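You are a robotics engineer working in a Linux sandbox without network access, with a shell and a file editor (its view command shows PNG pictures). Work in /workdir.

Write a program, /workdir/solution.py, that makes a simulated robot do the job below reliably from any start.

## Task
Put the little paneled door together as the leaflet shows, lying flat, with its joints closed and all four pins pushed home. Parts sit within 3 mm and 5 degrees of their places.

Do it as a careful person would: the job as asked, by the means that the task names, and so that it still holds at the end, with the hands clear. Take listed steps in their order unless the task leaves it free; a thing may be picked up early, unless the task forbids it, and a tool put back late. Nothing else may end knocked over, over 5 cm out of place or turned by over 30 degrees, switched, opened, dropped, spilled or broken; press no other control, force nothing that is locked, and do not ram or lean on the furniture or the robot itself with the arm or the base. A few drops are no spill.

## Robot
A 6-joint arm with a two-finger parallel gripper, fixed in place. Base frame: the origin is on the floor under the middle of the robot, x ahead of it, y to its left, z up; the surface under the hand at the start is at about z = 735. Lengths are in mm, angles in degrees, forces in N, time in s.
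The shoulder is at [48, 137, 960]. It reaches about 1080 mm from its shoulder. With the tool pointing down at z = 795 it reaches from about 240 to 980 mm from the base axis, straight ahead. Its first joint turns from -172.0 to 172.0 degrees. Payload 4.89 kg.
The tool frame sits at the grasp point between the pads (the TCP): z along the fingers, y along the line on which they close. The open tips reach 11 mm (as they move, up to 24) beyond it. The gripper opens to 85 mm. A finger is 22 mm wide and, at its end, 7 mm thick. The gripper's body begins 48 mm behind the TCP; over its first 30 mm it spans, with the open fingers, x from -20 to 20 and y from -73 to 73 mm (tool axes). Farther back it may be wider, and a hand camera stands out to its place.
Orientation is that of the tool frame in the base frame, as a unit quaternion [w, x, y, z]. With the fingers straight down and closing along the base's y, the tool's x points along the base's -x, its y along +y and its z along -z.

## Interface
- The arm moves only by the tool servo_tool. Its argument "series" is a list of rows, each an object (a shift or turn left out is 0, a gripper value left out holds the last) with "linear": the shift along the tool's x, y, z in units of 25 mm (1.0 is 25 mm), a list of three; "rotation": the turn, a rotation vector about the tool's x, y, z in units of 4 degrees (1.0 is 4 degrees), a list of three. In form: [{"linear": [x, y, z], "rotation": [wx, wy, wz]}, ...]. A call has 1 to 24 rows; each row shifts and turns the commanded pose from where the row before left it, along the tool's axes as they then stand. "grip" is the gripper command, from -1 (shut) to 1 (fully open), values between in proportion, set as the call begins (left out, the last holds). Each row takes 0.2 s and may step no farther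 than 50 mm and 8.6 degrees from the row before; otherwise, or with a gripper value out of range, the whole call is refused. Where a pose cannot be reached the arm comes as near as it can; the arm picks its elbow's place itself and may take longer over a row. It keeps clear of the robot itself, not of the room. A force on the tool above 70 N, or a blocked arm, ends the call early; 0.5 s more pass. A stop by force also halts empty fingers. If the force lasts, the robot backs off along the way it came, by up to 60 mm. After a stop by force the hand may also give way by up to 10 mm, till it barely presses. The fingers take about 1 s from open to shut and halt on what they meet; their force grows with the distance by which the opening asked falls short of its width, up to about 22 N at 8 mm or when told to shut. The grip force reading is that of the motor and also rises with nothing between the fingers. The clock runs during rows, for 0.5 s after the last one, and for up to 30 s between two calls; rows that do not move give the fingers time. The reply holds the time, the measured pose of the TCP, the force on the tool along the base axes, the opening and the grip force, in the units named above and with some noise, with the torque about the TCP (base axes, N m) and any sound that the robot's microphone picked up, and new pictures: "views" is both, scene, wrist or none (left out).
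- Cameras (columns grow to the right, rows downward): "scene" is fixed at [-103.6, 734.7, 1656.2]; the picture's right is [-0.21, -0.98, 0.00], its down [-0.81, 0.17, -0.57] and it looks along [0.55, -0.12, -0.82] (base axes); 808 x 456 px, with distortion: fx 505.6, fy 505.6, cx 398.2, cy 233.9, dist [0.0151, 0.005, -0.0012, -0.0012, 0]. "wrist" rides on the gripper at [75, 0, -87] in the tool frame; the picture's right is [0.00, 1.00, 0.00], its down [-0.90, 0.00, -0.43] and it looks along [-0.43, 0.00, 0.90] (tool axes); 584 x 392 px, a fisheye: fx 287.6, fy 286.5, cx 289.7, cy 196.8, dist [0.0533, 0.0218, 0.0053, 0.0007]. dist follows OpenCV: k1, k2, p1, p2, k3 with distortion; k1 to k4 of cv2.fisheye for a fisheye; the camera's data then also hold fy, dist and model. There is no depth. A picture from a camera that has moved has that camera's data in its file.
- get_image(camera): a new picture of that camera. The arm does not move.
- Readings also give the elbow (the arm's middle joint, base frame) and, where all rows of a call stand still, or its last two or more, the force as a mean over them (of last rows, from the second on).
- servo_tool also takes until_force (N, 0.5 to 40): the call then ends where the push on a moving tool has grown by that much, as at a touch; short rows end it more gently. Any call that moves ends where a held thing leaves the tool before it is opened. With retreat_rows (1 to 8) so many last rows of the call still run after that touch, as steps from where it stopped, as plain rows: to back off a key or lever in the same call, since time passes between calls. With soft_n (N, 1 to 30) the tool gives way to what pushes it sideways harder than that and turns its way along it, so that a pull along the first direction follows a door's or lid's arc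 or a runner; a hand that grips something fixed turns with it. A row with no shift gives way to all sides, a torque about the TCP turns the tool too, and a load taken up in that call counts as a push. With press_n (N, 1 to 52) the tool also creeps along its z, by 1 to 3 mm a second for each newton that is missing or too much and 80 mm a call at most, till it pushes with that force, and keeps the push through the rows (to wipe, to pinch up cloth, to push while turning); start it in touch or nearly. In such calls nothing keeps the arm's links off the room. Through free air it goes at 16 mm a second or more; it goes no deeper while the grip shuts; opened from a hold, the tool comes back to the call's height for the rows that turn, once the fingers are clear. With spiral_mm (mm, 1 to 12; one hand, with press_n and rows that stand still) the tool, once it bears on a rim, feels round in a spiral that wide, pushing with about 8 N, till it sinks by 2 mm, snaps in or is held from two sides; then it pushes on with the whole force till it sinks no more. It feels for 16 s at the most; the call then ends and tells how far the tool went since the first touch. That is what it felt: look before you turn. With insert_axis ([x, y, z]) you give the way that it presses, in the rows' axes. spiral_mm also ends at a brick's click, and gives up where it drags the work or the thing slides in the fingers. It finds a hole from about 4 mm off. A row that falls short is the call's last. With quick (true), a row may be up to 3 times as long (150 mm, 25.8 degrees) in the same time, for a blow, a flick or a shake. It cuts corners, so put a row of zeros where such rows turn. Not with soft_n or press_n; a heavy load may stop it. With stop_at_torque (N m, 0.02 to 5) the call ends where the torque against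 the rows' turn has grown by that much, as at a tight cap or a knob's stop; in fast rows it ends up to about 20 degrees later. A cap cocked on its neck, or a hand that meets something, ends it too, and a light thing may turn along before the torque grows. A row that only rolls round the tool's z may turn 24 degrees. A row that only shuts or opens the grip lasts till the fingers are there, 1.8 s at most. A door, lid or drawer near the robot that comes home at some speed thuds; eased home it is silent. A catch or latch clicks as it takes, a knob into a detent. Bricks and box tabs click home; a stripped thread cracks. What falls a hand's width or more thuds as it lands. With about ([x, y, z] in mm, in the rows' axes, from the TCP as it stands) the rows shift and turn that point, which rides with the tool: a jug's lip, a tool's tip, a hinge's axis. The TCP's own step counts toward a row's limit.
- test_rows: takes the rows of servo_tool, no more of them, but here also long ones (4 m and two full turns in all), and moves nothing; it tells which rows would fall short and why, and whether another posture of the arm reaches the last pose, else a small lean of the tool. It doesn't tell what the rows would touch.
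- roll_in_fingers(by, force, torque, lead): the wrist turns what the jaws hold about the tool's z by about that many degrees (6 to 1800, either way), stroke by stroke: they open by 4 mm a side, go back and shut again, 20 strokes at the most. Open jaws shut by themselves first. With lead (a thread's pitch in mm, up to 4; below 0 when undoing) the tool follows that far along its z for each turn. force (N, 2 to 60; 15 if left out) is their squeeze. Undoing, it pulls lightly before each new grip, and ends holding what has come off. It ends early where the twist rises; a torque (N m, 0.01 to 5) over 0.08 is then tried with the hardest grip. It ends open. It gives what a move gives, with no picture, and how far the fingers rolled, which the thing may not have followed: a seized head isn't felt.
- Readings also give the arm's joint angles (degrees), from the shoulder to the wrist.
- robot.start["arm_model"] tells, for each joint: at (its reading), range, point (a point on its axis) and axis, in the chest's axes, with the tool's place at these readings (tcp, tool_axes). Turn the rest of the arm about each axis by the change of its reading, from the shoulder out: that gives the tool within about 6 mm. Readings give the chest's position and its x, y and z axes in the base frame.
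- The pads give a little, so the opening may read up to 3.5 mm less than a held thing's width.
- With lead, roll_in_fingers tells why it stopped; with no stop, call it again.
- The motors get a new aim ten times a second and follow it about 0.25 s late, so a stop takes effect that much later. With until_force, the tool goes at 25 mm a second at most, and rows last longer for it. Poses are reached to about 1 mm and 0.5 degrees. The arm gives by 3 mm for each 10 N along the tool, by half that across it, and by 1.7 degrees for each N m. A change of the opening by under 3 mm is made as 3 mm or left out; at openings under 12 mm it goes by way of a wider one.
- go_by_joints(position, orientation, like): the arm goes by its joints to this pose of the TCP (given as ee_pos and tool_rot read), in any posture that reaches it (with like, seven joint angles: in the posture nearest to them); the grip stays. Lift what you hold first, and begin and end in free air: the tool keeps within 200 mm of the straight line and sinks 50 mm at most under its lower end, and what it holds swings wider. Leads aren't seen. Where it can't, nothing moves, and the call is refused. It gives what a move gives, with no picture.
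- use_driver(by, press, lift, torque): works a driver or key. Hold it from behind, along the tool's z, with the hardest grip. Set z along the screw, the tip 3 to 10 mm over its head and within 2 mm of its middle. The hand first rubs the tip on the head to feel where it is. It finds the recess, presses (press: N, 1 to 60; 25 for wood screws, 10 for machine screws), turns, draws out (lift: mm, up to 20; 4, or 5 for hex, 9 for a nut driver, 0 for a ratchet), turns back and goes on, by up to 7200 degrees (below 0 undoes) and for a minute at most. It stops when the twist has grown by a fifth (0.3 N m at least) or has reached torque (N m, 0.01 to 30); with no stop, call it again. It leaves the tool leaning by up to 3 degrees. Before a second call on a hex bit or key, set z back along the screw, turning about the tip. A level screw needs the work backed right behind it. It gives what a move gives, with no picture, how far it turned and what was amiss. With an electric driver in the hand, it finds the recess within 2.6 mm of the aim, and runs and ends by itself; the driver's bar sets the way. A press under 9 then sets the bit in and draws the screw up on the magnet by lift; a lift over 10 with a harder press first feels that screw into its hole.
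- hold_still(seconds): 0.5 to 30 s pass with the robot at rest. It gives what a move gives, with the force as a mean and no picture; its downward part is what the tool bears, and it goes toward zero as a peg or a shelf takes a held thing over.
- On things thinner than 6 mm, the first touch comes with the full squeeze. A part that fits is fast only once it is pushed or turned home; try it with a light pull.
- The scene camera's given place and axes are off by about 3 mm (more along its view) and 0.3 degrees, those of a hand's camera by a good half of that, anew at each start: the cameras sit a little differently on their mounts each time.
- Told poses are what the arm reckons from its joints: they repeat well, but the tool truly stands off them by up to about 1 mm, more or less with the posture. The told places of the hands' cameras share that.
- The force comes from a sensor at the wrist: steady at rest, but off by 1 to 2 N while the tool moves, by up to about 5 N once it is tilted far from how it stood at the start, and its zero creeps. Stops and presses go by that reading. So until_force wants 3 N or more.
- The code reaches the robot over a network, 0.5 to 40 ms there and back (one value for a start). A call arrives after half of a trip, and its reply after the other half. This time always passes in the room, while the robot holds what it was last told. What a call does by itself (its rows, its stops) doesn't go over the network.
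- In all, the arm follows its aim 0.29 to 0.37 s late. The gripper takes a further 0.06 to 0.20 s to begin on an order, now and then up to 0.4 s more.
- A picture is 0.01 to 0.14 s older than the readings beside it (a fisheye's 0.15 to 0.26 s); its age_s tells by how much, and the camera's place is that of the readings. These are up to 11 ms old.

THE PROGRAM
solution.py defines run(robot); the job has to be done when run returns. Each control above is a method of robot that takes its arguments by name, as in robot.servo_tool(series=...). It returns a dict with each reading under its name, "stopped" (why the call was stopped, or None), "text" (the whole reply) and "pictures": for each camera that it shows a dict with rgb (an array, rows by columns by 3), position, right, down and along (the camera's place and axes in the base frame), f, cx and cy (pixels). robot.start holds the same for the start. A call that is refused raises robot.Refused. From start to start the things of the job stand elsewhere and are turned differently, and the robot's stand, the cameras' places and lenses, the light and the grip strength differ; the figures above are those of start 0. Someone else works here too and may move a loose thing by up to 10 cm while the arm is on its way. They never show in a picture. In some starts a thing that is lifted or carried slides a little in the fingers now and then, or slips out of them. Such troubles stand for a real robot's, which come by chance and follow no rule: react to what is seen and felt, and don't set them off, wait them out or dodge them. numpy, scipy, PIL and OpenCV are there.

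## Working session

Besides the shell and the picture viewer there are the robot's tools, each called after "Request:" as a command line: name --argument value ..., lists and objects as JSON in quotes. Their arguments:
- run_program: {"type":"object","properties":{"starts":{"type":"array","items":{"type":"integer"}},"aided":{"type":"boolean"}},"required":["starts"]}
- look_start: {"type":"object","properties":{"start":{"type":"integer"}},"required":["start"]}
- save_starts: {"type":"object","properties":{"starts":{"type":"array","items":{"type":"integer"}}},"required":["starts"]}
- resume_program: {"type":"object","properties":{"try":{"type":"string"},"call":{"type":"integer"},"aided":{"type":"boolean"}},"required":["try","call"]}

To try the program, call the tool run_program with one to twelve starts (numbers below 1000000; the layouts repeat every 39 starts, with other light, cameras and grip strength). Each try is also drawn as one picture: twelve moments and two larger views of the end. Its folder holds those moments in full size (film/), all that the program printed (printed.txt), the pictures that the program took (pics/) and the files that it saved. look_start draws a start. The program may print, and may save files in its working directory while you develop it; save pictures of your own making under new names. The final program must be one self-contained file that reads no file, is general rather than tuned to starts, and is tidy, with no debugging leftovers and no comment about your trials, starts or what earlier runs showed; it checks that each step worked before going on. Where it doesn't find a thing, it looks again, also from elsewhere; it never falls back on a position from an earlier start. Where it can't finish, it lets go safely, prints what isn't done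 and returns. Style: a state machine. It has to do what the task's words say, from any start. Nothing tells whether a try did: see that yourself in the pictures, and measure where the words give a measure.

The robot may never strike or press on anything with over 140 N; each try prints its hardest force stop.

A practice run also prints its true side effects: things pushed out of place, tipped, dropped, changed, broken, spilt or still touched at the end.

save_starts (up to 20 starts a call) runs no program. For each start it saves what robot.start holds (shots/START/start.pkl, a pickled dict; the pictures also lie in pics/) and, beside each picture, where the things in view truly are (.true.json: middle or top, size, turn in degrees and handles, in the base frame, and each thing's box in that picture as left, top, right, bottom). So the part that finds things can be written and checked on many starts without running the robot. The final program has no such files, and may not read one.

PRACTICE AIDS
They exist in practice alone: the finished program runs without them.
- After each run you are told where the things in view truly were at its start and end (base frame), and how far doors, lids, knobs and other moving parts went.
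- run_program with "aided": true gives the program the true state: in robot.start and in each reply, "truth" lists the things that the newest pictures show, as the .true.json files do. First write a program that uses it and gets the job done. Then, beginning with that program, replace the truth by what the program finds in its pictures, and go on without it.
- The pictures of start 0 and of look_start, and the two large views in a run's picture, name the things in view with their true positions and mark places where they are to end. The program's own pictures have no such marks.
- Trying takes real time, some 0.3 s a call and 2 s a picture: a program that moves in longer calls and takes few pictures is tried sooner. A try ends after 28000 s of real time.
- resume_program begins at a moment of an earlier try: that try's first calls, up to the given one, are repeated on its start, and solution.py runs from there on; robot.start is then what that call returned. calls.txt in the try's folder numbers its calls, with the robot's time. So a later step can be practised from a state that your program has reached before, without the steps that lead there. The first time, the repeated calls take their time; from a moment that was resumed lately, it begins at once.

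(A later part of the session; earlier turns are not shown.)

```bash
cd /workdir; cat src/45* src/50*
```

```text
# ----------------------------------------------------------------------------------------------
# The door
# ----------------------------------------------------------------------------------------------

class Slot:
    """The place of a flat part in the door; the part slides into it along the door's y.

    It is laid down run_up short of its place, slid in the fingers, and pushed with the fingertips
    over the last push_length.  lane is the half width that the part and the fingers need.
    """

    def __init__(self, kind, x, y, yaw, run_up, push_length, lane, play=1.0, side_play=2.4):
        self.kind, self.pose = kind, flat(x, y, 0, yaw)
        self.run_up, self.push_length, self.play, self.side_play = run_up, push_length, play, side_play
        self.half_width, depth, _ = abs(self.pose.axes @ kind.size)
        self.lane = Solid(box((x - lane, x + lane), (y - run_up - depth - 10, y + depth), (-5, 60)))

    def poses(self, door, short=0.0):
        """The poses that the part may have when it is still short of its place by that much."""
        return [door * flat(0, -short) * self.pose * flat(0, 0, 0, turn) for turn in range(0, 360, self.kind.symmetry)]

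    def error(self, door, thing):
        """How far a part is beside its place, short of it, and turned."""
        beside, ahead, _ = door.local(thing.pose.p) - self.pose.p
        return beside, -ahead, wrap(thing.pose.yaw - door.yaw - self.pose.yaw, self.kind.symmetry)

    def nearest(self, door, thing, short):
        """That one of poses() which a part reaches with the least turning."""
        return min(self.poses(door, short), key=lambda pose: abs(wrap(pose.yaw - thing.pose.yaw)))

    def lined_up(self, door, thing):
        beside, short, turn = self.error(door, thing)
        return thing.kind is self.kind and abs(beside) < self.side_play + 6 and -5 < short < self.run_up + 12 and abs(turn) < 6

    def seats(self, door, thing, slack=0.0):
        beside, short, turn = self.error(door, thing)
        skew = abs(np.radians(turn)) * self.kind.size[0] * (self.kind.size[0] > 100)
        return (thing.kind is self.kind and abs(beside) < self.side_play + slack and abs(turn) < 3 + slack
                and -3.0 - slack < short + skew < self.play + slack)


BATTEN_PLACE = flat(0, 32.7)
HINGE_SLOT = Slot(HINGE_STILE, 0, 0, 0, run_up=30, push_length=45, lane=120, play=3.0, side_play=12.0)
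RAIL_SLOTS = [Slot(kind, x, -65, yaw, run_up=40, push_length=0, lane=46)
              for kind, x, yaw in ((MIDDLE_RAIL, 0, 90), (END_RAIL, -90, -90), (END_RAIL, 90, 90))]
PANEL_SLOTS = [Slot(PANEL, x, -65, 90, run_up=132, push_length=76, lane=57, play=1.6, side_play=4.0) for x in (-45, 45)]
KNOB_SLOT = Slot(KNOB_STILE, 0, -130, 180, run_up=43, push_length=0, lane=120, play=1.2)
SLOTS = RAIL_SLOTS + PANEL_SLOTS + [KNOB_SLOT]


# ----------------------------------------------------------------------------------------------
# What is known of the bench
# ----------------------------------------------------------------------------------------------

BENCH_HEIGHT = 735.0
CLUTTER_HEIGHT = 48.0
UNLIKELY, LIKELY, CERTAIN = 0.35, 0.6, 0.75


class Chart:
    """A grid on the bench, onto which the layers of several pictures are laid."""

    def __init__(self, frame, x, y, pitch):
        self.frame, self.pitch = frame, pitch
        self.corner = np.array([x[0], y[0]], float)
        ticks = [np.arange(low, high, pitch) for low, high in (x, y)]
        self.points = frame(np.stack(np.meshgrid(*ticks, [0.0], indexing="ij"), -1)[:, :, 0])

    def cells(self, points):
        """Points as (column, row) of the grid, the way View.read takes them."""
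        return ((self.frame.local(points)[..., :2] - self.corner) / self.pitch)[..., ::-1]

    def layers(self, views, names, height, hiding=()):
        """The layers at that height; steep and near sights count most, those of hiding things not at all."""
        points = self.points + height * UP
        sums, weights = np.zeros((len(names), *points.shape[:2])), 1e-3
        for view in views:
            clear = view.clear.copy()
            for thing in hiding:
                for solid in thing.kind.bodies:
                    view.paint(clear, thing.pose(solid.points), 0.0, rim=2)
            pixels, sight = view.project(points), view.frame.p - points
            weight = view.read(clear, pixels) * (sight[..., 2] / norm(sight)) ** 2 * 300 / norm(sight)
            sums += [weight * view.read(view.layers[name], pixels) for name in names]
            weights = weights + weight
        return dict(zip(names, (sums / weights).astype(np.float32)))

    def peaks(self, score, least, apart, count):
        """The cells of the highest scores, best first."""
        score = score.copy()
        for _ in range(count):
            row, column = np.unravel_index(np.argmax(score), score.shape)
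            if score[row, column] < least:
                return
            cv2.circle(score, (int(column), int(row)), int(apart / self.pitch), -1.0, -1)
            yield row, column

    def matches(self, kind, layers, count=6):
        """The level poses at which a kind's shape fits the layers best."""
        span = np.ceil((norm(kind.size[:2]) + 9) / self.pitch) * self.pitch
        ticks = np.arange(-span, span + 0.1, self.pitch)
        grid = np.stack(np.meshgrid(ticks, ticks, [THICKNESS / 2], indexing="ij"), -1)[:, :, 0]
        main = kind.marks[0][0]
        badges = [mark for mark in kind.marks if mark[0] in ("brass", "walnut")]
        yaws = np.arange(0, kind.symmetry if badges else min(kind.symmetry, 180), 4.0)
        best, best_yaw = np.full(self.points.shape[:2], -1.0, np.float32), 0.0
        for yaw in yaws:
            distance = Thing(kind, flat(0, 0, 0, yaw)).distance(grid)
            inside, outside = distance < -1, (distance > 3) & (distance < 9)
            score = cv2.filter2D(layers[main], -1, inside / inside.sum() - outside / outside.sum())
            for name, points in badges:
                kernel = np.zeros(inside.shape)
                cells = np.rint((points @ about_z(yaw).T + span)[:, :2] / self.pitch).astype(int)
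                np.add.at(kernel, tuple(cells.T), 0.5 / len(cells))
                score += cv2.filter2D(layers[name], -1, kernel) - 0.3
            best, best_yaw = np.maximum(best, score), np.where(score > best, yaw, best_yaw)
        return [Pose(self.points[cell], about_z(self.frame.yaw + best_yaw[cell]))
                for cell in self.peaks(best, 0.2, 16, count)]


def fitted(thing, views, others, spans=(7, 4, 2.5, 2.5), doubt=5.0):
    """Refines a guessed thing; gives its likeness and the thing."""
    refine(thing, views, others, spans, doubt)
    return likeness(thing, views, others) or 0.0, thing


def best_of(scored):
    return max(scored, key=lambda pair: pair[0], default=(0.0, None))


def pin_pose(head, axis):
    """A pin from the middle of its head and the direction from its tip to its head."""
    turn = np.cross(UP, axis)
    return Pose(head - PIN_HEAD * axis, rotation(unit(turn) * np.degrees(np.arctan2(norm(turn), axis[2]))))


class Bench:
    """The things on the bench, kept up to date from the pictures.

    home is the door's frame when its hinge stile lies against the batten.
    """

    def __init__(self):
        self.things = []
        self.mount = self.home = self.chart = self.leaflet = self.room = self.clutter = None

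    def all(self, *kinds):
        return [thing for thing in self.things if thing.kind in kinds]

    def one(self, kind):
        return self.all(kind)[0]

    def besides(self, *things):
        return [thing for thing in self.things if thing not in things]

    def loose(self):
        return [thing for thing in self.things if thing.kind not in (BATTEN, HOLDER) and not self.joined(thing)]

    def joined(self, thing):
        """Whether a thing is in the door, or partly in."""
        if thing.kind is PIN:
            return thing.socket is not None and thing.socket[0].kind is not HOLDER
        if thing.kind is HINGE_STILE:
            return thing.slot is not None or any(map(self.part_in, SLOTS))
        door = self.one(HINGE_STILE).pose
        return any(slot.lined_up(door, thing) and slot.error(door, thing)[1] < slot.run_up - 16 for slot in SLOTS)

    def loose_pins(self):
        return [pin for pin in self.all(PIN) if not self.joined(pin)]

    def missing(self):
        return [kind for kind, count in STOCK.items() for _ in range(count - len(self.all(kind)))]

    def frame_of(self, slot):
        """The frame that a slot is given in."""
        return self.home if slot is HINGE_SLOT else self.one(HINGE_STILE).pose

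    def part_in(self, slot):
        return next((thing for thing in self.things if thing.slot is slot), None)

    def pin_in(self, socket):
        return next((thing for thing in self.things if thing.socket == socket), None)

    def in_lane(self, slot, part):
        """The things, other than the door and the part, that are in the way into a slot."""
        frame = self.frame_of(slot)
        return [thing for thing in self.besides(part, *self.all(BATTEN)) if not self.joined(thing)
                and slot.lane.distance(frame.local(thing.bulk)).min() < (5 if thing.kind is PIN else 0)]

    def overtravel(self):
        """How far beyond its place a part is pushed, so that the batten is sure to stop the door."""
        return 3.5 + np.clip(-self.home.local(self.one(HINGE_STILE).pose.p)[1], 0.0, 30.0)

    def clutter_gap(self, points, radii):
        if self.clutter is None:
            return np.inf
        cells = np.clip(self.chart.cells(points), 0, np.subtract(self.clutter.shape[::-1], 1))
        return (np.maximum(View.read(self.clutter, cells) - 1, points[:, 2] - BENCH_HEIGHT - CLUTTER_HEIGHT) - radii).min()

    def adopt(self, base):
        """Sets the work place by the batten, whose front faces the robot's base."""
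        pose = self.one(BATTEN).pose
        self.home = pose * flat(0, 0, 0, 0 if pose.local(base)[1] < 0 else 180) * BATTEN_PLACE.inverse()
        self.one(BATTEN).pose = self.home * BATTEN_PLACE
        self.chart = Chart(self.home, (-450, 450), (-390, 230), 2.0)

    def update(self, views):
        """Fits the known things to new pictures; drops and returns those that are no longer there."""
        gone = []
        closed = self.part_in(KNOB_SLOT) is not None
        for thing in sorted(self.besides(*self.all(BATTEN)), key=lambda thing: list(STOCK).index(thing.kind)):
            if thing.socket:
                self.seat(thing, thing.socket)
            if closed and thing.slot in RAIL_SLOTS + PANEL_SLOTS:
                thing.pose = thing.slot.poses(self.frame_of(thing.slot))[0]
            elif not self.follow(thing, views):
                gone.append(thing)
        if any(thing.kind is HINGE_STILE for thing in gone):
            gone += [thing for thing in self.besides(*gone) if thing.slot]
        gone += [thing for thing in self.besides(*gone) if thing.socket and thing.socket[0] in gone]
        self.things = self.besides(*gone)
        self.note_slots()
        return gone

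    def follow(self, thing, views):
        """Fits one thing anew where the pictures show it well; False if they show that it is gone."""
        others, before = self.besides(thing), thing.pose
        views = [view for view in views if view.looks_down_on(thing.middle)]
        thing.likeness = likeness(thing, views, others)
        if thing.likeness is None:
            return True
        score = fitted(thing, views, others, doubt=0.5 if thing.slot else 1.5)[0]
        if score >= max(LIKELY, thing.likeness - 0.1):
            thing.likeness = score
            if thing.kind is END_RAIL and thing.slot is None:
                self.orient(thing, views)
        else:
            thing.pose = before
        return max(score, thing.likeness) >= UNLIKELY

    def note_slots(self):
        """Marks the flat parts that sit in their places, and unmarks those that have left them."""
        if self.home is None or not self.all(HINGE_STILE):
            return
        for slot in [HINGE_SLOT] + SLOTS:
            frame, part = self.frame_of(slot), self.part_in(slot)
            if part and not slot.seats(frame, part, slack=1.5):
                part.slot = None
            for thing in self.all(slot.kind):
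                if thing.slot is None and slot.seats(frame, thing):
                    thing.slot = slot

    @staticmethod
    def seat(pin, socket):
        """Stands a pin in a hole, at the height that it has."""
        x, y, z = socket[0].mouth(socket[1])
        pin.pose, pin.socket, pin.freedom = flat(x, y, max(pin.pose.p[2], z - PIN_SHANK)), socket, SOCKETED

    def support(self, pin):
        """Works out whether an upright pin stands on the bench or in a hole."""
        for owner in self.all(HINGE_STILE, KNOB_STILE, HOLDER):
            for index in range(len(owner.kind.holes)):
                if norm((owner.mouth(index) - pin.pose.p)[:2]) < 5:
                    return self.seat(pin, (owner, index))
        if abs(pin.pose.p[2] - BENCH_HEIGHT) < 2.5:
            pin.pose, pin.freedom = flat(*pin.pose.p[:2], BENCH_HEIGHT), STANDING

    def orient(self, rail, views):
        rail.groove_evidence += groove_evidence(rail, views, self.besides(rail))
        if rail.groove_evidence < 0:
            rail.pose, rail.groove_evidence = rail.pose * flat(0, 0, 0, 180), -rail.groove_evidence

    def search(self, views, kinds=tuple(STOCK)):
        """Looks for the missing things in the pictures: first at their places by the hinge stile."""
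        for kind in kinds:
            if kind in self.missing() and self.all(HINGE_STILE):
                places = [BATTEN_PLACE] * (kind is BATTEN) + [slot.pose for slot in SLOTS if slot.kind is kind]
                for place in places:
                    self.admit(*fitted(Thing(kind, self.one(HINGE_STILE).pose * place), views, self.things))
            if kind in self.missing():
                self.search_pins(views) if kind is PIN else self.search_flat(kind, views)
        self.note_slots()

    def admit(self, score, thing):
        """Takes up a thing that is likely enough, still missing, and not inside another one."""
        if score < (CERTAIN if thing.kind is PIN else LIKELY) or thing.kind not in self.missing():
            return False
        if any(other.distance(thing.middle) < 0 or thing.distance(other.middle) < 0 or
               other.kind is thing.kind and other.distance(thing.middle) < 5 for other in self.things):
            return False
        self.things.append(thing)
        thing.likeness = score
        if thing.freedom is UPRIGHT:
            self.support(thing)
        return True

    def search_flat(self, kind, views):
        names = list({name for name, _ in kind.marks})
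        layers = self.chart.layers(views, names, min(kind.size[2], THICKNESS), self.things)
        for pose in self.chart.matches(kind, layers):
            if kind not in self.missing():
                break
            ways = (pose, pose * flat(0, 0, 0, 180)) if kind is KNOB_STILE else (pose,)
            score, thing = best_of(fitted(Thing(kind, way), views, self.things) for way in ways)
            if self.admit(score, thing) and kind is END_RAIL:
                self.orient(thing, views)

    def search_pins(self, views):
        heights = (7.0, 17.0, 27.0, 37.0, 47.0)
        disc = cv2.getStructuringElement(cv2.MORPH_ELLIPSE, (7, 7)).astype(np.float32)
        scores = [cv2.filter2D(self.chart.layers(views, ["walnut"], height, self.all(PIN))["walnut"], -1,
                               disc / disc.sum()) - 0.002 * abs(height - PIN_HEAD) for height in heights]
        level = np.argmax(scores, 0)
        knobs = [thing.middle[:2] for thing in self.all(KNOB_STILE)]
        guesses = []
        for cell in self.chart.peaks(np.max(scores, 0), 0.45, 12, 24):
            head = self.chart.points[cell] + heights[level[cell]] * UP
            if all(norm(head[:2] - knob) > 22 for knob in knobs):
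                guesses.append(self.fit_pin(head, views))
        for score, pin in sorted(guesses, key=lambda pair: -pair[0]):
            self.admit(score, pin)

    def fit_pin(self, head, views):
        """The best account of a pin whose head is seen near that point: upright, leaning or lying."""
        eyes = [view.frame.p - head for view in views if view.sample("walnut", head[None])[1][0]]
        sight = sum(eye / norm(eye) ** 3 for eye in eyes) + 1e-9 * UP

        def guess(axis, height):
            return pin_pose(head + sight * (BENCH_HEIGHT + height - head[2]) / sight[2], axis)

        def walnut(pose):
            samples = [view.sample("walnut", pose(lattice(0, 0, (2, 32), 3))) for view in views]
            return sum(values[seen].sum() for values, seen in samples)

        poses = [guess(UP, height) for height in {PIN_HEAD, max(PIN_HEAD, head[2] - BENCH_HEIGHT)}]
        score, pin = best_of(fitted(Thing(PIN, pose, UPRIGHT), views, self.things) for pose in poses)
        options = [(score, pin)] if pin.pose.p[2] > BENCH_HEIGHT - 4 else []
        if options and score > 0.9:
            return options[0]
        for tilt in np.radians([40, 80]):
            axes = [about_z(yaw) @ [np.sin(tilt), 0, np.cos(tilt)] for yaw in range(0, 360, 15)]
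            pose = max((guess(axis, 2.5 + PIN_HEAD * axis[2]) for axis in axes), key=walnut)
            score, pin = fitted(Thing(PIN, pose, LEANING), views, self.things, (6, 5, 4, 3, 2.5, 2.5))
            if pin.pose.tilt > 15:
                options.append((score - 0.08, pin))
        return best_of(options)

    def find_leaflet(self, views):
        """Finds the leaflet's bottom edge behind the batten, and then where the white ends on it."""
        def white(points):
            samples = [view.sample("white", points) for view in views]
            return sum((values - 0.4) * seen for values, seen in samples) / (0.5 + sum(seen for _, seen in samples))

        poses = [self.chart.frame * flat(0, y, 0, yaw) for y in range(50, 150, 3) for yaw in range(-10, 11)]
        above, before = (white(np.array([pose(lattice(120, (y, y), (z, z), 8)) for pose in poses]))
                         for y, z in ((2, 5.5), (-4, 0)))
        pose = poses[np.argmax((above - before).mean(1))]
        strip = lattice(450, (3, 3), (8, 8), 4)
        middle = strip[np.argmax(np.convolve(white(pose(strip)), np.ones(105), "same"))]
        score, leaflet = fitted(Thing(LEAFLET, pose * flat(middle[0], 0)), views, self.things)
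        if score >= LIKELY:
            self.leaflet = leaflet

    def map_room(self, views):
        """Charts how far each spot is from the edge of the job's mat and from other people's things."""
        layers = self.chart.layers(views, ["mat"], 0.0, self.things)
        square = np.ones((5, 5), np.uint8)
        green = cv2.morphologyEx((layers["mat"] > 0.5).astype(np.uint8), cv2.MORPH_OPEN, square)
        mat = cv2.fillConvexPoly(np.zeros_like(green), cv2.convexHull(cv2.findNonZero(green)), 1)
        foreign = self.chart.layers(views, ["foreign"], 12.0, self.things + [self.leaflet])["foreign"] > 0.6
        foreign[:, :np.argmax(mat.mean(0) > 0.3) + 6] = False
        foreign = cv2.morphologyEx(foreign.astype(np.uint8), cv2.MORPH_OPEN, square)
        self.room, self.clutter = (cv2.distanceTransform(free, cv2.DIST_L2, 5) * self.chart.pitch
                                   for free in (mat * (1 - foreign), 1 - foreign))
```

```bash
cd /workdir; cat src/60* src/70*
```

```text
# ----------------------------------------------------------------------------------------------
# Planning
# ----------------------------------------------------------------------------------------------

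CARRY_HEIGHT = 56.0
HOVER = 90.0
LEANS = (0, 8, -8, 16, -16, 24, -24, 32, -32)
WIDTHS = {END_RAIL: 40, MIDDLE_RAIL: 40, HINGE_STILE: 40, PANEL: 60, KNOB_STILE: 22, PIN: 14}


@functools.lru_cache(maxsize=None)
def hand_spheres(opening, width):
    """Centres and radii of spheres that cover the hand, and the room that it closes through."""
    half, tip = opening / 2, tip_reach(opening)
    finger = np.vstack([lattice(11, (width / 2, half + 7.5), (tip - 38, tip), 5.6),
                        lattice(8, (half + 12.5, half + 12.5), (tip - 42, tip - 3), 5.6)])
    finger = np.vstack([np.c_[finger, np.zeros(len(finger))], [0, half + 15, tip - 52, 15], [0, half + 8, -55, 22]])
    body = [[0, 0, z, 43] for z in (-95, -140, -190)] + [[78, 0, -93, 25], [-48, 0, -95, 30]]
    spheres = np.vstack([finger, finger * [1, -1, 1, 1], body])
    return spheres[:, :3], spheres[:, 3]


def pinch(point, yaw, lean, width, floor):
    """The hand that has a point between its pads, with their lowest corner at the height floor."""
    sine, cosine, room = np.sin(np.radians(lean)), np.cos(np.radians(lean)), point[2] - floor
    from_side = min(11.0, 0.5 * room / (abs(sine) + 1e-9))
    from_tip = (room - from_side * abs(sine)) / cosine
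    return Hand(point, yaw, lean).placing([np.sign(sine) * (11 - from_side), 0, tip_reach(width) - from_tip], point)


def upright_over(held, yaw, target):
    """The hand that stands a pin, held at that pose in the tool's frame, with its tip at the target."""
    x, _, z = held.axes[:, 2]
    return Hand(target, yaw, np.degrees(np.arctan2(-x, -z))).placing(held.p, target)


class Grasp:
    """A way to take a thing.  release is the hand that puts it down, blockers must be moved first."""

    def __init__(self, thing, hand, opening, cost):
        self.thing, self.hand, self.opening, self.cost = thing, hand, opening, cost
        self.width, self.stance = WIDTHS[thing.kind], thing.stance
        self.release = self.target = None
        self.blockers = []


class Planner:
    """Chooses grasps, places and routes that the arm reaches without touching anything."""

    def __init__(self, bench, kinematics):
        self.bench, self.kinematics = bench, kinematics

    def gaps(self, hands, opening, width=None, ignoring=(), load=None):
        """The least gap of the hands, and of the points of a load, to each thing near them.

        The key None stands for the bench and for other people's things.
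        """
        centres, radii = hand_spheres(round(opening), round(opening if width is None else width))
        if load is not None:
            centres, radii = np.vstack([centres, load]), np.r_[radii, np.zeros(len(load))]
        points = np.vstack([np.vstack([hand(centres), self.kinematics.wrist_points(hand)]) for hand in hands])
        radii = np.tile(np.r_[radii, 58, 58, 58], len(hands))
        heights = points[:, 2] - radii - BENCH_HEIGHT
        gaps = {None: min(heights[radii > 0].min() - 8, self.bench.clutter_gap(points, radii))}
        for thing in self.bench.besides(*ignoring) + [self.bench.leaflet]:
            near = (heights < thing.pose.p[2] - BENCH_HEIGHT + thing.kind.size[2] + 25) & (
                norm(points - thing.middle) - radii < norm(thing.kind.size) + 25)
            if near.any():
                gaps[thing] = (thing.distance(points[near]) - radii[near]).min() - self.margin(thing)
        return gaps

    @staticmethod
    def margin(thing):
        return {PIN: 3.0, LEAFLET: 8.0}.get(thing.kind, 1.0)

    def works_at(self, hand):
        """Whether the arm reaches a hand, and the ways to it from above."""
        return all(map(self.kinematics.reaches, (hand, hand.backed(HOVER), hand.shifted(CARRY_HEIGHT * UP))))

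    def strain(self, hand):
        stretch, roll = self.kinematics.solve(hand)
        return 0.2 * abs(hand.lean) + 0.02 * abs(roll) + 100 * max(0.0, stretch - 0.96)

    def judge(self, hand, opening, width, ignoring):
        """The cost of working at a hand, and what is in the way there."""
        approach = [hand.backed(back) for back in (0, 14, 35, HOVER)] + [hand.shifted(CARRY_HEIGHT * UP)]
        gaps = self.gaps(approach, opening, width, ignoring)
        cost = self.strain(hand) + sum(np.clip(7 - gap, 0, 7) ** 2 / 6 for gap in gaps.values())
        return cost, [thing for thing, gap in gaps.items() if gap < 0]

    @staticmethod
    def holds(thing):
        """The ways to hold a thing, wherever it is."""
        kind, pose, width = thing.kind, thing.pose, WIDTHS[thing.kind]
        if thing.freedom is LEANING:
            yaw, floor = heading(pose.axes[:, 2]), max(BENCH_HEIGHT + 2, thing.middle[2] - 8)
            ways = [(pose([0, 0, PIN_HEAD + 1]), yaw + turn, lean, floor, 0)
                    for turn in (0, 180) for lean in range(-64, 65, 8)]
        elif kind is PIN:
            ways = [(thing.middle, yaw, lean, pose.p[2] + PIN_SHANK + 1.8 - sink * abs(lean), 0.5 * sink * abs(lean))
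                    for yaw in range(0, 360, 15) for lean in LEANS for sink in {0, 0.2 * (abs(lean) > 10)}]
        elif kind is KNOB_STILE:
            ways = [(pose([0, 0, 36]), pose.yaw + turn, lean, BENCH_HEIGHT + 26, 0)
                    for turn in range(0, 360, 15) for lean in LEANS]
        else:
            ways = [(pose([x, 0, THICKNESS / 2]), pose.yaw + turn, lean, BENCH_HEIGHT + 3, 0.25 * abs(x))
                    for x in (0, 10, -10, 20, -20, 30, -30) for turn in (0, 180) for lean in LEANS]
        return [Grasp(thing, pinch(point, yaw, lean, width, floor), width + spare, cost + (20 - spare) / 2)
                for point, yaw, lean, floor, cost in ways for spare in (20, 10)]

    def grasps(self, thing, fixed=()):
        """The grasps within reach that only loose parts may be in the way of, best first."""
        movable = set(self.bench.loose()) - set(fixed)
        grasps = []
        for grasp in self.holds(thing):
            if self.works_at(grasp.hand):
                cost, grasp.blockers = self.judge(grasp.hand, grasp.opening, grasp.width, [thing])
                grasp.cost += cost + 60 * len(grasp.blockers)
                if movable.issuperset(grasp.blockers):
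                    grasps.append(grasp)
        return sorted(grasps, key=lambda grasp: grasp.cost)

    def transfer(self, thing, targets, fixed=()):
        """The best grasp that also puts the thing at one of the (cost, pose) targets, or None."""
        best, least = (None, None, None, None), np.inf
        movable = set(self.bench.loose()) - set(fixed)
        for grasp in self.grasps(thing, fixed) if targets else ():
            if grasp.cost + min(cost for cost, _ in targets) >= least:
                break
            options = [(grasp.cost + cost + self.strain(release), release, target) for cost, target in targets
                       for release in self.releases(grasp, target) if self.kinematics.reaches(release)]
            for total, release, target in sorted(options, key=lambda option: option[0])[:12]:
                if total >= least or not self.works_at(release):
                    continue
                cost, in_way = self.judge(release, grasp.opening, grasp.width, [thing] + grasp.blockers)
                total += cost - self.strain(release) + 60 * len(in_way)
                if movable.issuperset(in_way) and total < least:
                    best, least = (grasp, release, target, in_way), total
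        grasp, release, target, in_way = best
        if grasp:
            grasp.release, grasp.target, grasp.blockers = release, target, grasp.blockers + in_way
        return grasp

    @staticmethod
    def releases(grasp, target):
        """The hands that bring a grasped thing to a target; for a pin that is the mouth of a hole."""
        if grasp.thing.kind is not PIN:
            return [grasp.hand.carried(grasp.thing.pose, target)]
        held = grasp.hand.inverse() * grasp.thing.pose
        hands = [upright_over(held, target.yaw + turn, target.p - PIN_SHANK * UP) for turn in range(0, 360, 30)]
        short = max(0.0, target.p[2] + 1.5 - fingertip_height(hands[0], grasp.width))
        return [hand.shifted(short * UP) for hand in hands if short < PIN_SHANK - 8]

    def parking(self, thing):
        """Free spots for a flat part, clear of the door and its lanes, as (cost, pose).

        An end rail is laid across the arm, so that the wrist can take it from either end.
        """
        bench, chart = self.bench, self.bench.chart
        free = np.ones(chart.points.shape[:2], np.uint8)
        outlines = [other.pose(solid.points) for other in bench.besides(thing) + [bench.leaflet]
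                    for solid in other.kind.solids]
        for outline in outlines + [bench.home(slot.lane.points) for slot in SLOTS]:
            cv2.fillConvexPoly(free, cv2.convexHull(np.rint(chart.cells(outline)).astype(np.int32)), 0)
        room = np.minimum(cv2.distanceTransform(free, cv2.DIST_L2, 5) * chart.pitch, bench.room)
        spots = chart.points[room > thing.kind.size[1] + 6][::23]
        spots = spots[chart.frame.local(spots)[:, 1] < 0]
        length, width, _ = thing.kind.size
        footprint = face(length, width, 0)
        if thing.kind is not KNOB_STILE:
            footprint = np.vstack([footprint, face(10, width + 16, 0)])
        targets = []
        for yaw in chart.frame.yaw + np.arange(0, 180, 15):
            if thing.kind is END_RAIL and abs(wrap(yaw - self.kinematics.bearing(chart.frame.p), 180)) < 40:
                continue
            gap = View.read(room, chart.cells(spots[:, None] + footprint @ about_z(yaw).T)).min(1, initial=40.0)
            cost = (np.clip(30 - gap, 0, None) ** 2 / 15 + 0.01 * norm(spots - thing.pose.p)
                    + 0.5 * np.clip(norm(spots[:, :2] - self.kinematics.base[:2]) - 840, 0, None))
            targets += [(cost[i], Pose(spots[i], about_z(yaw + turn)))
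                        for i in np.argsort(cost)[:12:4] if gap[i] > 6 for turn in (0, 180)]
        return targets

    def shove(self, thing, way, distance, opening, ignoring=()):
        """The hand whose fingertips just touch a flat part in order to push it, and what is in the way."""
        tips = hand_spheres(round(opening), round(opening))
        tips = tips[0][tips[1] == 0]
        best = (np.inf, None, [])
        for turn, lean in itertools.product((0, 180), LEANS):
            hand = pinch(thing.middle, heading(way) + turn, lean, opening, BENCH_HEIGHT + 3)
            backs = np.arange(thing.kind.size[0] + 40, 0, -0.25)
            touching = thing.distance(hand(tips)[None, hand(tips)[:, 2] < BENCH_HEIGHT + 45] - backs[:, None, None] * way)
            hand = hand.shifted(-backs[np.argmax(touching.min(1) < 0)] * way)
            stops = [hand.shifted(along * way) for along in np.linspace(-8, distance, 4)]
            if all(map(self.works_at, stops)):
                costs, in_way = zip(*(self.judge(stop, opening, opening, [thing, *ignoring]) for stop in stops))
                in_way = list(dict.fromkeys(sum(in_way, [])))
                if set(self.bench.loose()).issuperset(in_way):
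                    best = min(best, (max(costs) + 60 * len(in_way), hand, in_way), key=lambda option: option[0])
        return best[1:]

    def pressing(self, point):
        """The hand whose shut fingertips just touch a point from above."""
        hands = [Hand(point, self.bench.home.yaw + turn, lean).placing([10 * np.sign(lean), 0, tip_reach(0)], point)
                 for turn in range(0, 360, 30) for lean in LEANS]
        judged = [(self.judge(hand.shifted(6 * UP), 0, 0, []), hand) for hand in hands if self.works_at(hand)]
        free = [(cost, hand) for (cost, in_way), hand in judged if not in_way]
        if not free:
            raise Setback("a pin cannot be reached")
        return min(free, key=lambda option: option[0])[1]

    def route(self, start, goal, opening, carried=None, load=None):
        """Waypoints from one raised hand to another that keep clear of the leaflet."""
        frame = self.bench.chart.frame
        height = max(start.p[2], goal.p[2])

        def drawn_in(hand, sideways):
            x, y, _ = frame.local(hand.p)
            p = frame([np.clip(x, -sideways, sideways), min(y, -150), 0])
            return Hand([p[0], p[1], height], hand.turn, hand.lean)

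        def gap(stops):
            stops = [start] + [self.kinematics.unwound(stop) for stop in stops]
            hands = [hand for a, b in zip(stops, stops[1:]) for hand in line(a, b, 25)]
            if not all(map(self.kinematics.reaches, hands[:-1])):
                return -np.inf
            return min(self.gaps(hands, opening, None, [carried], load).values())

        routes = [[goal], [start.at_height(height), goal.at_height(height), goal],
                  [drawn_in(start, 400), goal], [drawn_in(goal, 400), goal],
                  [drawn_in(start, 400), drawn_in(goal, 400), goal],
                  [drawn_in(start, 400), drawn_in(start, 0), drawn_in(goal, 0), drawn_in(goal, 400), goal]]
        ends = min(6.0, *self.gaps([start, goal], opening, None, [carried], load).values())
        return max(routes, key=lambda stops: min(gap(stops), ends - 0.5))

    def vantage(self, point, merit):
        """The hand for a close picture of a point whose camera has the greatest merit(eye)."""
        hands = [Hand(point, yaw, lean).backed(distance) for yaw in range(0, 360, 20)
                 for lean in (-20, 0, 20, 35) for distance in (125, 170, 240)]
        hands = [hand for hand in hands if self.kinematics.reaches(hand)]
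        hands.sort(key=lambda hand: 0.01 * self.strain(hand) - merit(hand(CAMERA_PLACE) - point))
        things = [thing for thing in self.bench.things if thing.distance(point) > 8] + [self.bench.leaflet]
        for hand in hands:
            if (min(self.gaps([hand], FULL_OPENING).values()) > 12
                    and all(thing.entry(hand(CAMERA_PLACE), point[None])[0] > 1 for thing in things)):
                return hand
        raise Setback("there is no place to look from")


def fingertip_height(hand, opening):
    return hand([[x, 0, tip_reach(opening)] for x in (-11, 11)])[:, 2].min()


# ----------------------------------------------------------------------------------------------
# Handling
# ----------------------------------------------------------------------------------------------

TOUCH, SLIDE_FORCE = 5.0, 11.0


class Worker:
    """Looks at, carries and pushes things, and checks each of these as it goes."""

    def __init__(self, robot):
        self.arm, self.bench = Arm(robot), Bench()
        self.planner = Planner(self.bench, self.arm.kinematics)
        self.grasp = self.held = None

    def go(self, *goals, **options):
        if not self.arm.move(*goals, **options):
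            raise Setback(f"a move was stopped: {self.arm.reply['stopped']}")

    def travel(self, goal):
        """Goes over the things to a raised hand, with a load or else with open fingers."""
        if self.grasp:
            thing = self.grasp.thing
            self.go(*self.planner.route(self.arm.aim, goal, self.arm.opening, thing, self.held(thing.kind.bulk)), pace=25)
            self.check_hold()
        else:
            self.go(*self.planner.route(self.arm.aim, goal, FULL_OPENING), opening=FULL_OPENING)

    def view(self):
        picture = self.arm.picture()
        return View(picture, self.arm.pose, self.arm.opening, self.bench.mount)

    def look(self, hand, *wanted):
        """Brings what is known up to date from a picture there; the wanted things must show in it."""
        self.travel(hand)
        if self.arm.opening < FULL_OPENING - 3:
            self.arm.grip(FULL_OPENING)
        view = self.view()
        gone = self.bench.update([view])
        gone += [thing for thing in wanted if (thing.likeness or 0) < LIKELY and thing not in gone]
        if gone:
            self.bench.things = self.bench.besides(*gone)
            raise Setback(f"the {gone[0].kind.name} is not where it was")
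        return view

    def check_hold(self):
        if not self.arm.holds(self.grasp.width):
            raise Setback(f"the {self.grasp.thing.kind.name} is not in the fingers")

    def approach(self, hand, opening):
        """Comes down from hovering along the fingers, feeling for the last of the way."""
        self.go(hand.backed(45), opening=opening)
        self.go(hand, guard=TOUCH + 2, pace=12)

    def withdraw(self):
        self.go(self.arm.aim.backed(HOVER))

    def take(self, grasp):
        """Looks at a thing once more and closes the fingers on it; False if the plan no longer holds."""
        thing = grasp.thing
        self.look(grasp.hand.backed(HOVER), thing)
        hand = grasp.hand.carried(grasp.stance, thing.stance)
        if (abs(wrap(hand.turn - grasp.hand.turn)) > 25 or not self.planner.works_at(hand)
                or self.planner.judge(hand, grasp.opening, grasp.width, [thing])[1]):
            return False
        grasp.hand, grasp.stance = hand, thing.stance
        self.approach(hand, grasp.opening)
        self.arm.grip(0)
        self.grasp, self.held = grasp, hand.inverse() * thing.pose
        thing.slot = thing.socket = None
        self.check_hold()
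        return True

    def lift(self):
        self.go(self.arm.aim.shifted(CARRY_HEIGHT * UP), pace=15)
        self.check_hold()

    def let_go(self):
        """Opens the fingers and draws them back; the thing is taken to stay as it was held."""
        grasp, self.grasp = self.grasp, None
        pose = self.arm.pose * self.held
        grasp.thing.pose = pose if grasp.thing.kind is PIN else flat(*pose.p[:2], BENCH_HEIGHT, pose.yaw)
        self.arm.grip(grasp.opening)
        self.withdraw()

    def measure_load(self, view):
        """Sees how the load sits in the fingers."""
        thing = self.grasp.thing
        load = Thing(thing.kind, self.arm.pose * self.held, PINCHED if thing.kind is PIN else CARRIED)
        l0 = outline_score(load, [view], self.bench.besides(thing))
        refine(load, [view], self.bench.besides(thing), (8, 6, 4, 3, 3), 1.5 if thing.kind is PIN else 5.0)
        self.dev = l0, outline_score(load, [view], self.bench.besides(thing)), load
        if thing.kind is PIN:
            self.held = self.arm.pose.inverse() * load.pose

    def set_down(self, hand):
        """Lowers the load until the bench bears it."""
        self.travel(hand.shifted(CARRY_HEIGHT * UP))
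        self.measure_load(self.view())
        self.arm.move(hand.shifted(-2 * UP), guard=TOUCH, pace=8)
        self.check_hold()
        if self.arm.pose.p[2] - hand.p[2] > 12:
            raise Setback(f"something is under the {self.grasp.thing.kind.name}")

    def carry(self, grasp):
        """Moves a flat part to the grasp's target."""
        if self.take(grasp):
            self.lift()
            self.set_down(grasp.release)
            self.let_go()
            self.look(self.arm.aim, grasp.thing)

    def slide(self, grasp, slot):
        """Slides a part that lies before its slot into it, in the fingers."""
        part, bench = grasp.thing, self.bench
        if not self.take(grasp):
            return
        frame = bench.frame_of(slot)
        across, along = frame.axes[:, 0], frame.axes[:, 1]
        goal = grasp.hand.carried(part.pose, slot.nearest(frame, part, slot.push_length))
        beyond = 0.0 if slot.push_length else bench.overtravel()
        for aside in (0.0, 1.4, -1.4, 2.8, -2.8):
            short = (goal.p - self.arm.pose.p) @ along + 4 * (aside != 0)
            self.arm.move(goal.shifted(aside * across - short * along), guard=SLIDE_FORCE, pace=4)
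            self.arm.move(goal.shifted(aside * across + beyond * along), guard=SLIDE_FORCE, pace=6)
            self.check_hold()
            if (goal.p - self.arm.pose.p) @ along < 2.5:
                break
        self.let_go()
        self.look(self.arm.aim, part)

    def push(self, thing, hand, way, distance, opening):
        """Pushes a flat part with the fingertips, from the hand that just touches it."""
        start = hand.shifted(-8 * way)
        self.travel(start.backed(HOVER))
        self.approach(start, opening)
        self.arm.move(hand.shifted(distance * way), guard=SLIDE_FORCE, pace=6)
        thing.pose = Pose(thing.pose.p + way * max(0.0, (self.arm.pose.p - hand.p) @ way), thing.pose.axes)
        self.go(self.arm.aim.shifted(-5 * way))
        self.withdraw()
        self.look(self.planner.vantage(thing.middle, lambda eye: -norm(eye) / 100), thing)

    def plug(self, grasp, socket):
        """Puts a pin into a hole."""
        pin, (owner, index) = grasp.thing, socket
        if not self.take(grasp):
            return
        self.centre_pin()
        self.lift()
        yaw = grasp.release.turn
        self.travel(upright_over(self.held, yaw, owner.mouth(index) + 36 * UP))
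        sight = self.measure_pin(owner)
        for attempt, aside in enumerate((0.0, 0.0, 1.6, -1.6, 3.2, -3.2, 4.8, -4.8)):
            mouth = owner.mouth(index) + aside * about_z(yaw)[:, 0]
            above = upright_over(self.held, yaw, mouth + 6 * UP)
            if attempt:
                self.go(self.arm.aim.at_height(above.p[2]))
            self.arm.settle(above)
            room = min(PIN_SHANK + 7.5, fingertip_height(above, grasp.width) - mouth[2])
            self.arm.move(self.arm.aim.shifted(-room * UP), guard=TOUCH, pace=4)
            self.check_hold()
            depth = mouth[2] - self.arm.pose(self.held.p)[2]
            if depth > min(room - 8, 9):
                break
            if attempt == 0:
                self.held.p -= sight * depth / abs((self.arm.pose.axes @ sight)[2])
        else:
            raise Setback("the pin does not go into its hole")
        self.let_go()
        pin.pose.p[2] = owner.mouth(index)[2] - PIN_SHANK
        self.bench.seat(pin, socket)
        self.look(self.arm.aim, pin)

    def centre_pin(self):
        """The pads bring a pin into the plane between them."""
        head, axis = self.held([0, 0, PIN_HEAD]) * [1, 0, 1], unit(self.held.axes[:, 2] * [1, 0, 1])
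        self.held = Pose(head - PIN_HEAD * axis, np.stack([np.cross([0, 1, 0], axis), [0, 1, 0], axis], 1))

    def measure_pin(self, owner):
        """Sees in one picture how the pin sits in the fingers and where its hole is.

        Gives the line of sight to the pin's tip, in the tool's frame.
        """
        view = self.view()
        self.grasp.thing.pose = self.arm.pose * self.held
        self.measure_load(view)
        if not self.bench.follow(owner, [view]):
            self.bench.things.remove(owner)
            raise Setback(f"the {owner.kind.name} is not where it was")
        return unit(self.held.p - self.arm.pose.local(view.frame.p))

    def press(self, pin):
        """Pushes a pin home with the shut fingertips, and feels that it is."""
        owner, index = pin.socket
        top = owner.mouth(index) + (PIN_LENGTH - PIN_SHANK) * UP
        hand = self.planner.pressing(top)
        self.travel(hand.backed(HOVER))
        self.arm.grip(0)
        self.go(hand.shifted(22 * UP))
        for force in (12.0, 25.0, 40.0):
            self.arm.move(hand.shifted(-0.3 * force * UP - 3 * UP), guard=force, pace=4)
            proud = self.arm.pose.p[2] - hand.p[2]
            self.go(self.arm.aim.shifted((8 + 0.3 * force) * UP))
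            if proud < 2.0:
                break
        self.go(hand.shifted(22 * UP), hand.backed(HOVER))
        if abs(proud) > 3.5:
            self.bench.things.remove(pin)
            raise Setback("a pin is not home")
        pin.slot = pin.socket

    def come_clear(self):
        """After a setback: puts back what is still held, lets go, and raises the hand."""
        if self.grasp:
            grasp, thing = self.grasp, self.grasp.thing
            if self.arm.holds(grasp.width) and norm(self.arm.pose.p - grasp.hand.p) > 3:
                self.arm.move(self.arm.aim.at_height(max(self.arm.aim.p[2], grasp.hand.p[2] + CARRY_HEIGHT)))
                self.arm.move(*self.planner.route(self.arm.aim, grasp.hand.shifted(CARRY_HEIGHT * UP), self.arm.opening,
                                                  thing, self.held(thing.kind.bulk)))
                self.arm.move(grasp.hand, guard=TOUCH, pace=8)
            self.grasp = None
            self.bench.things = self.bench.besides(thing)
            self.arm.grip(grasp.opening)
        low = BENCH_HEIGHT + 110 - self.arm.aim.p[2]
        if low > 0:
            self.arm.move(self.arm.aim.backed(low))
```

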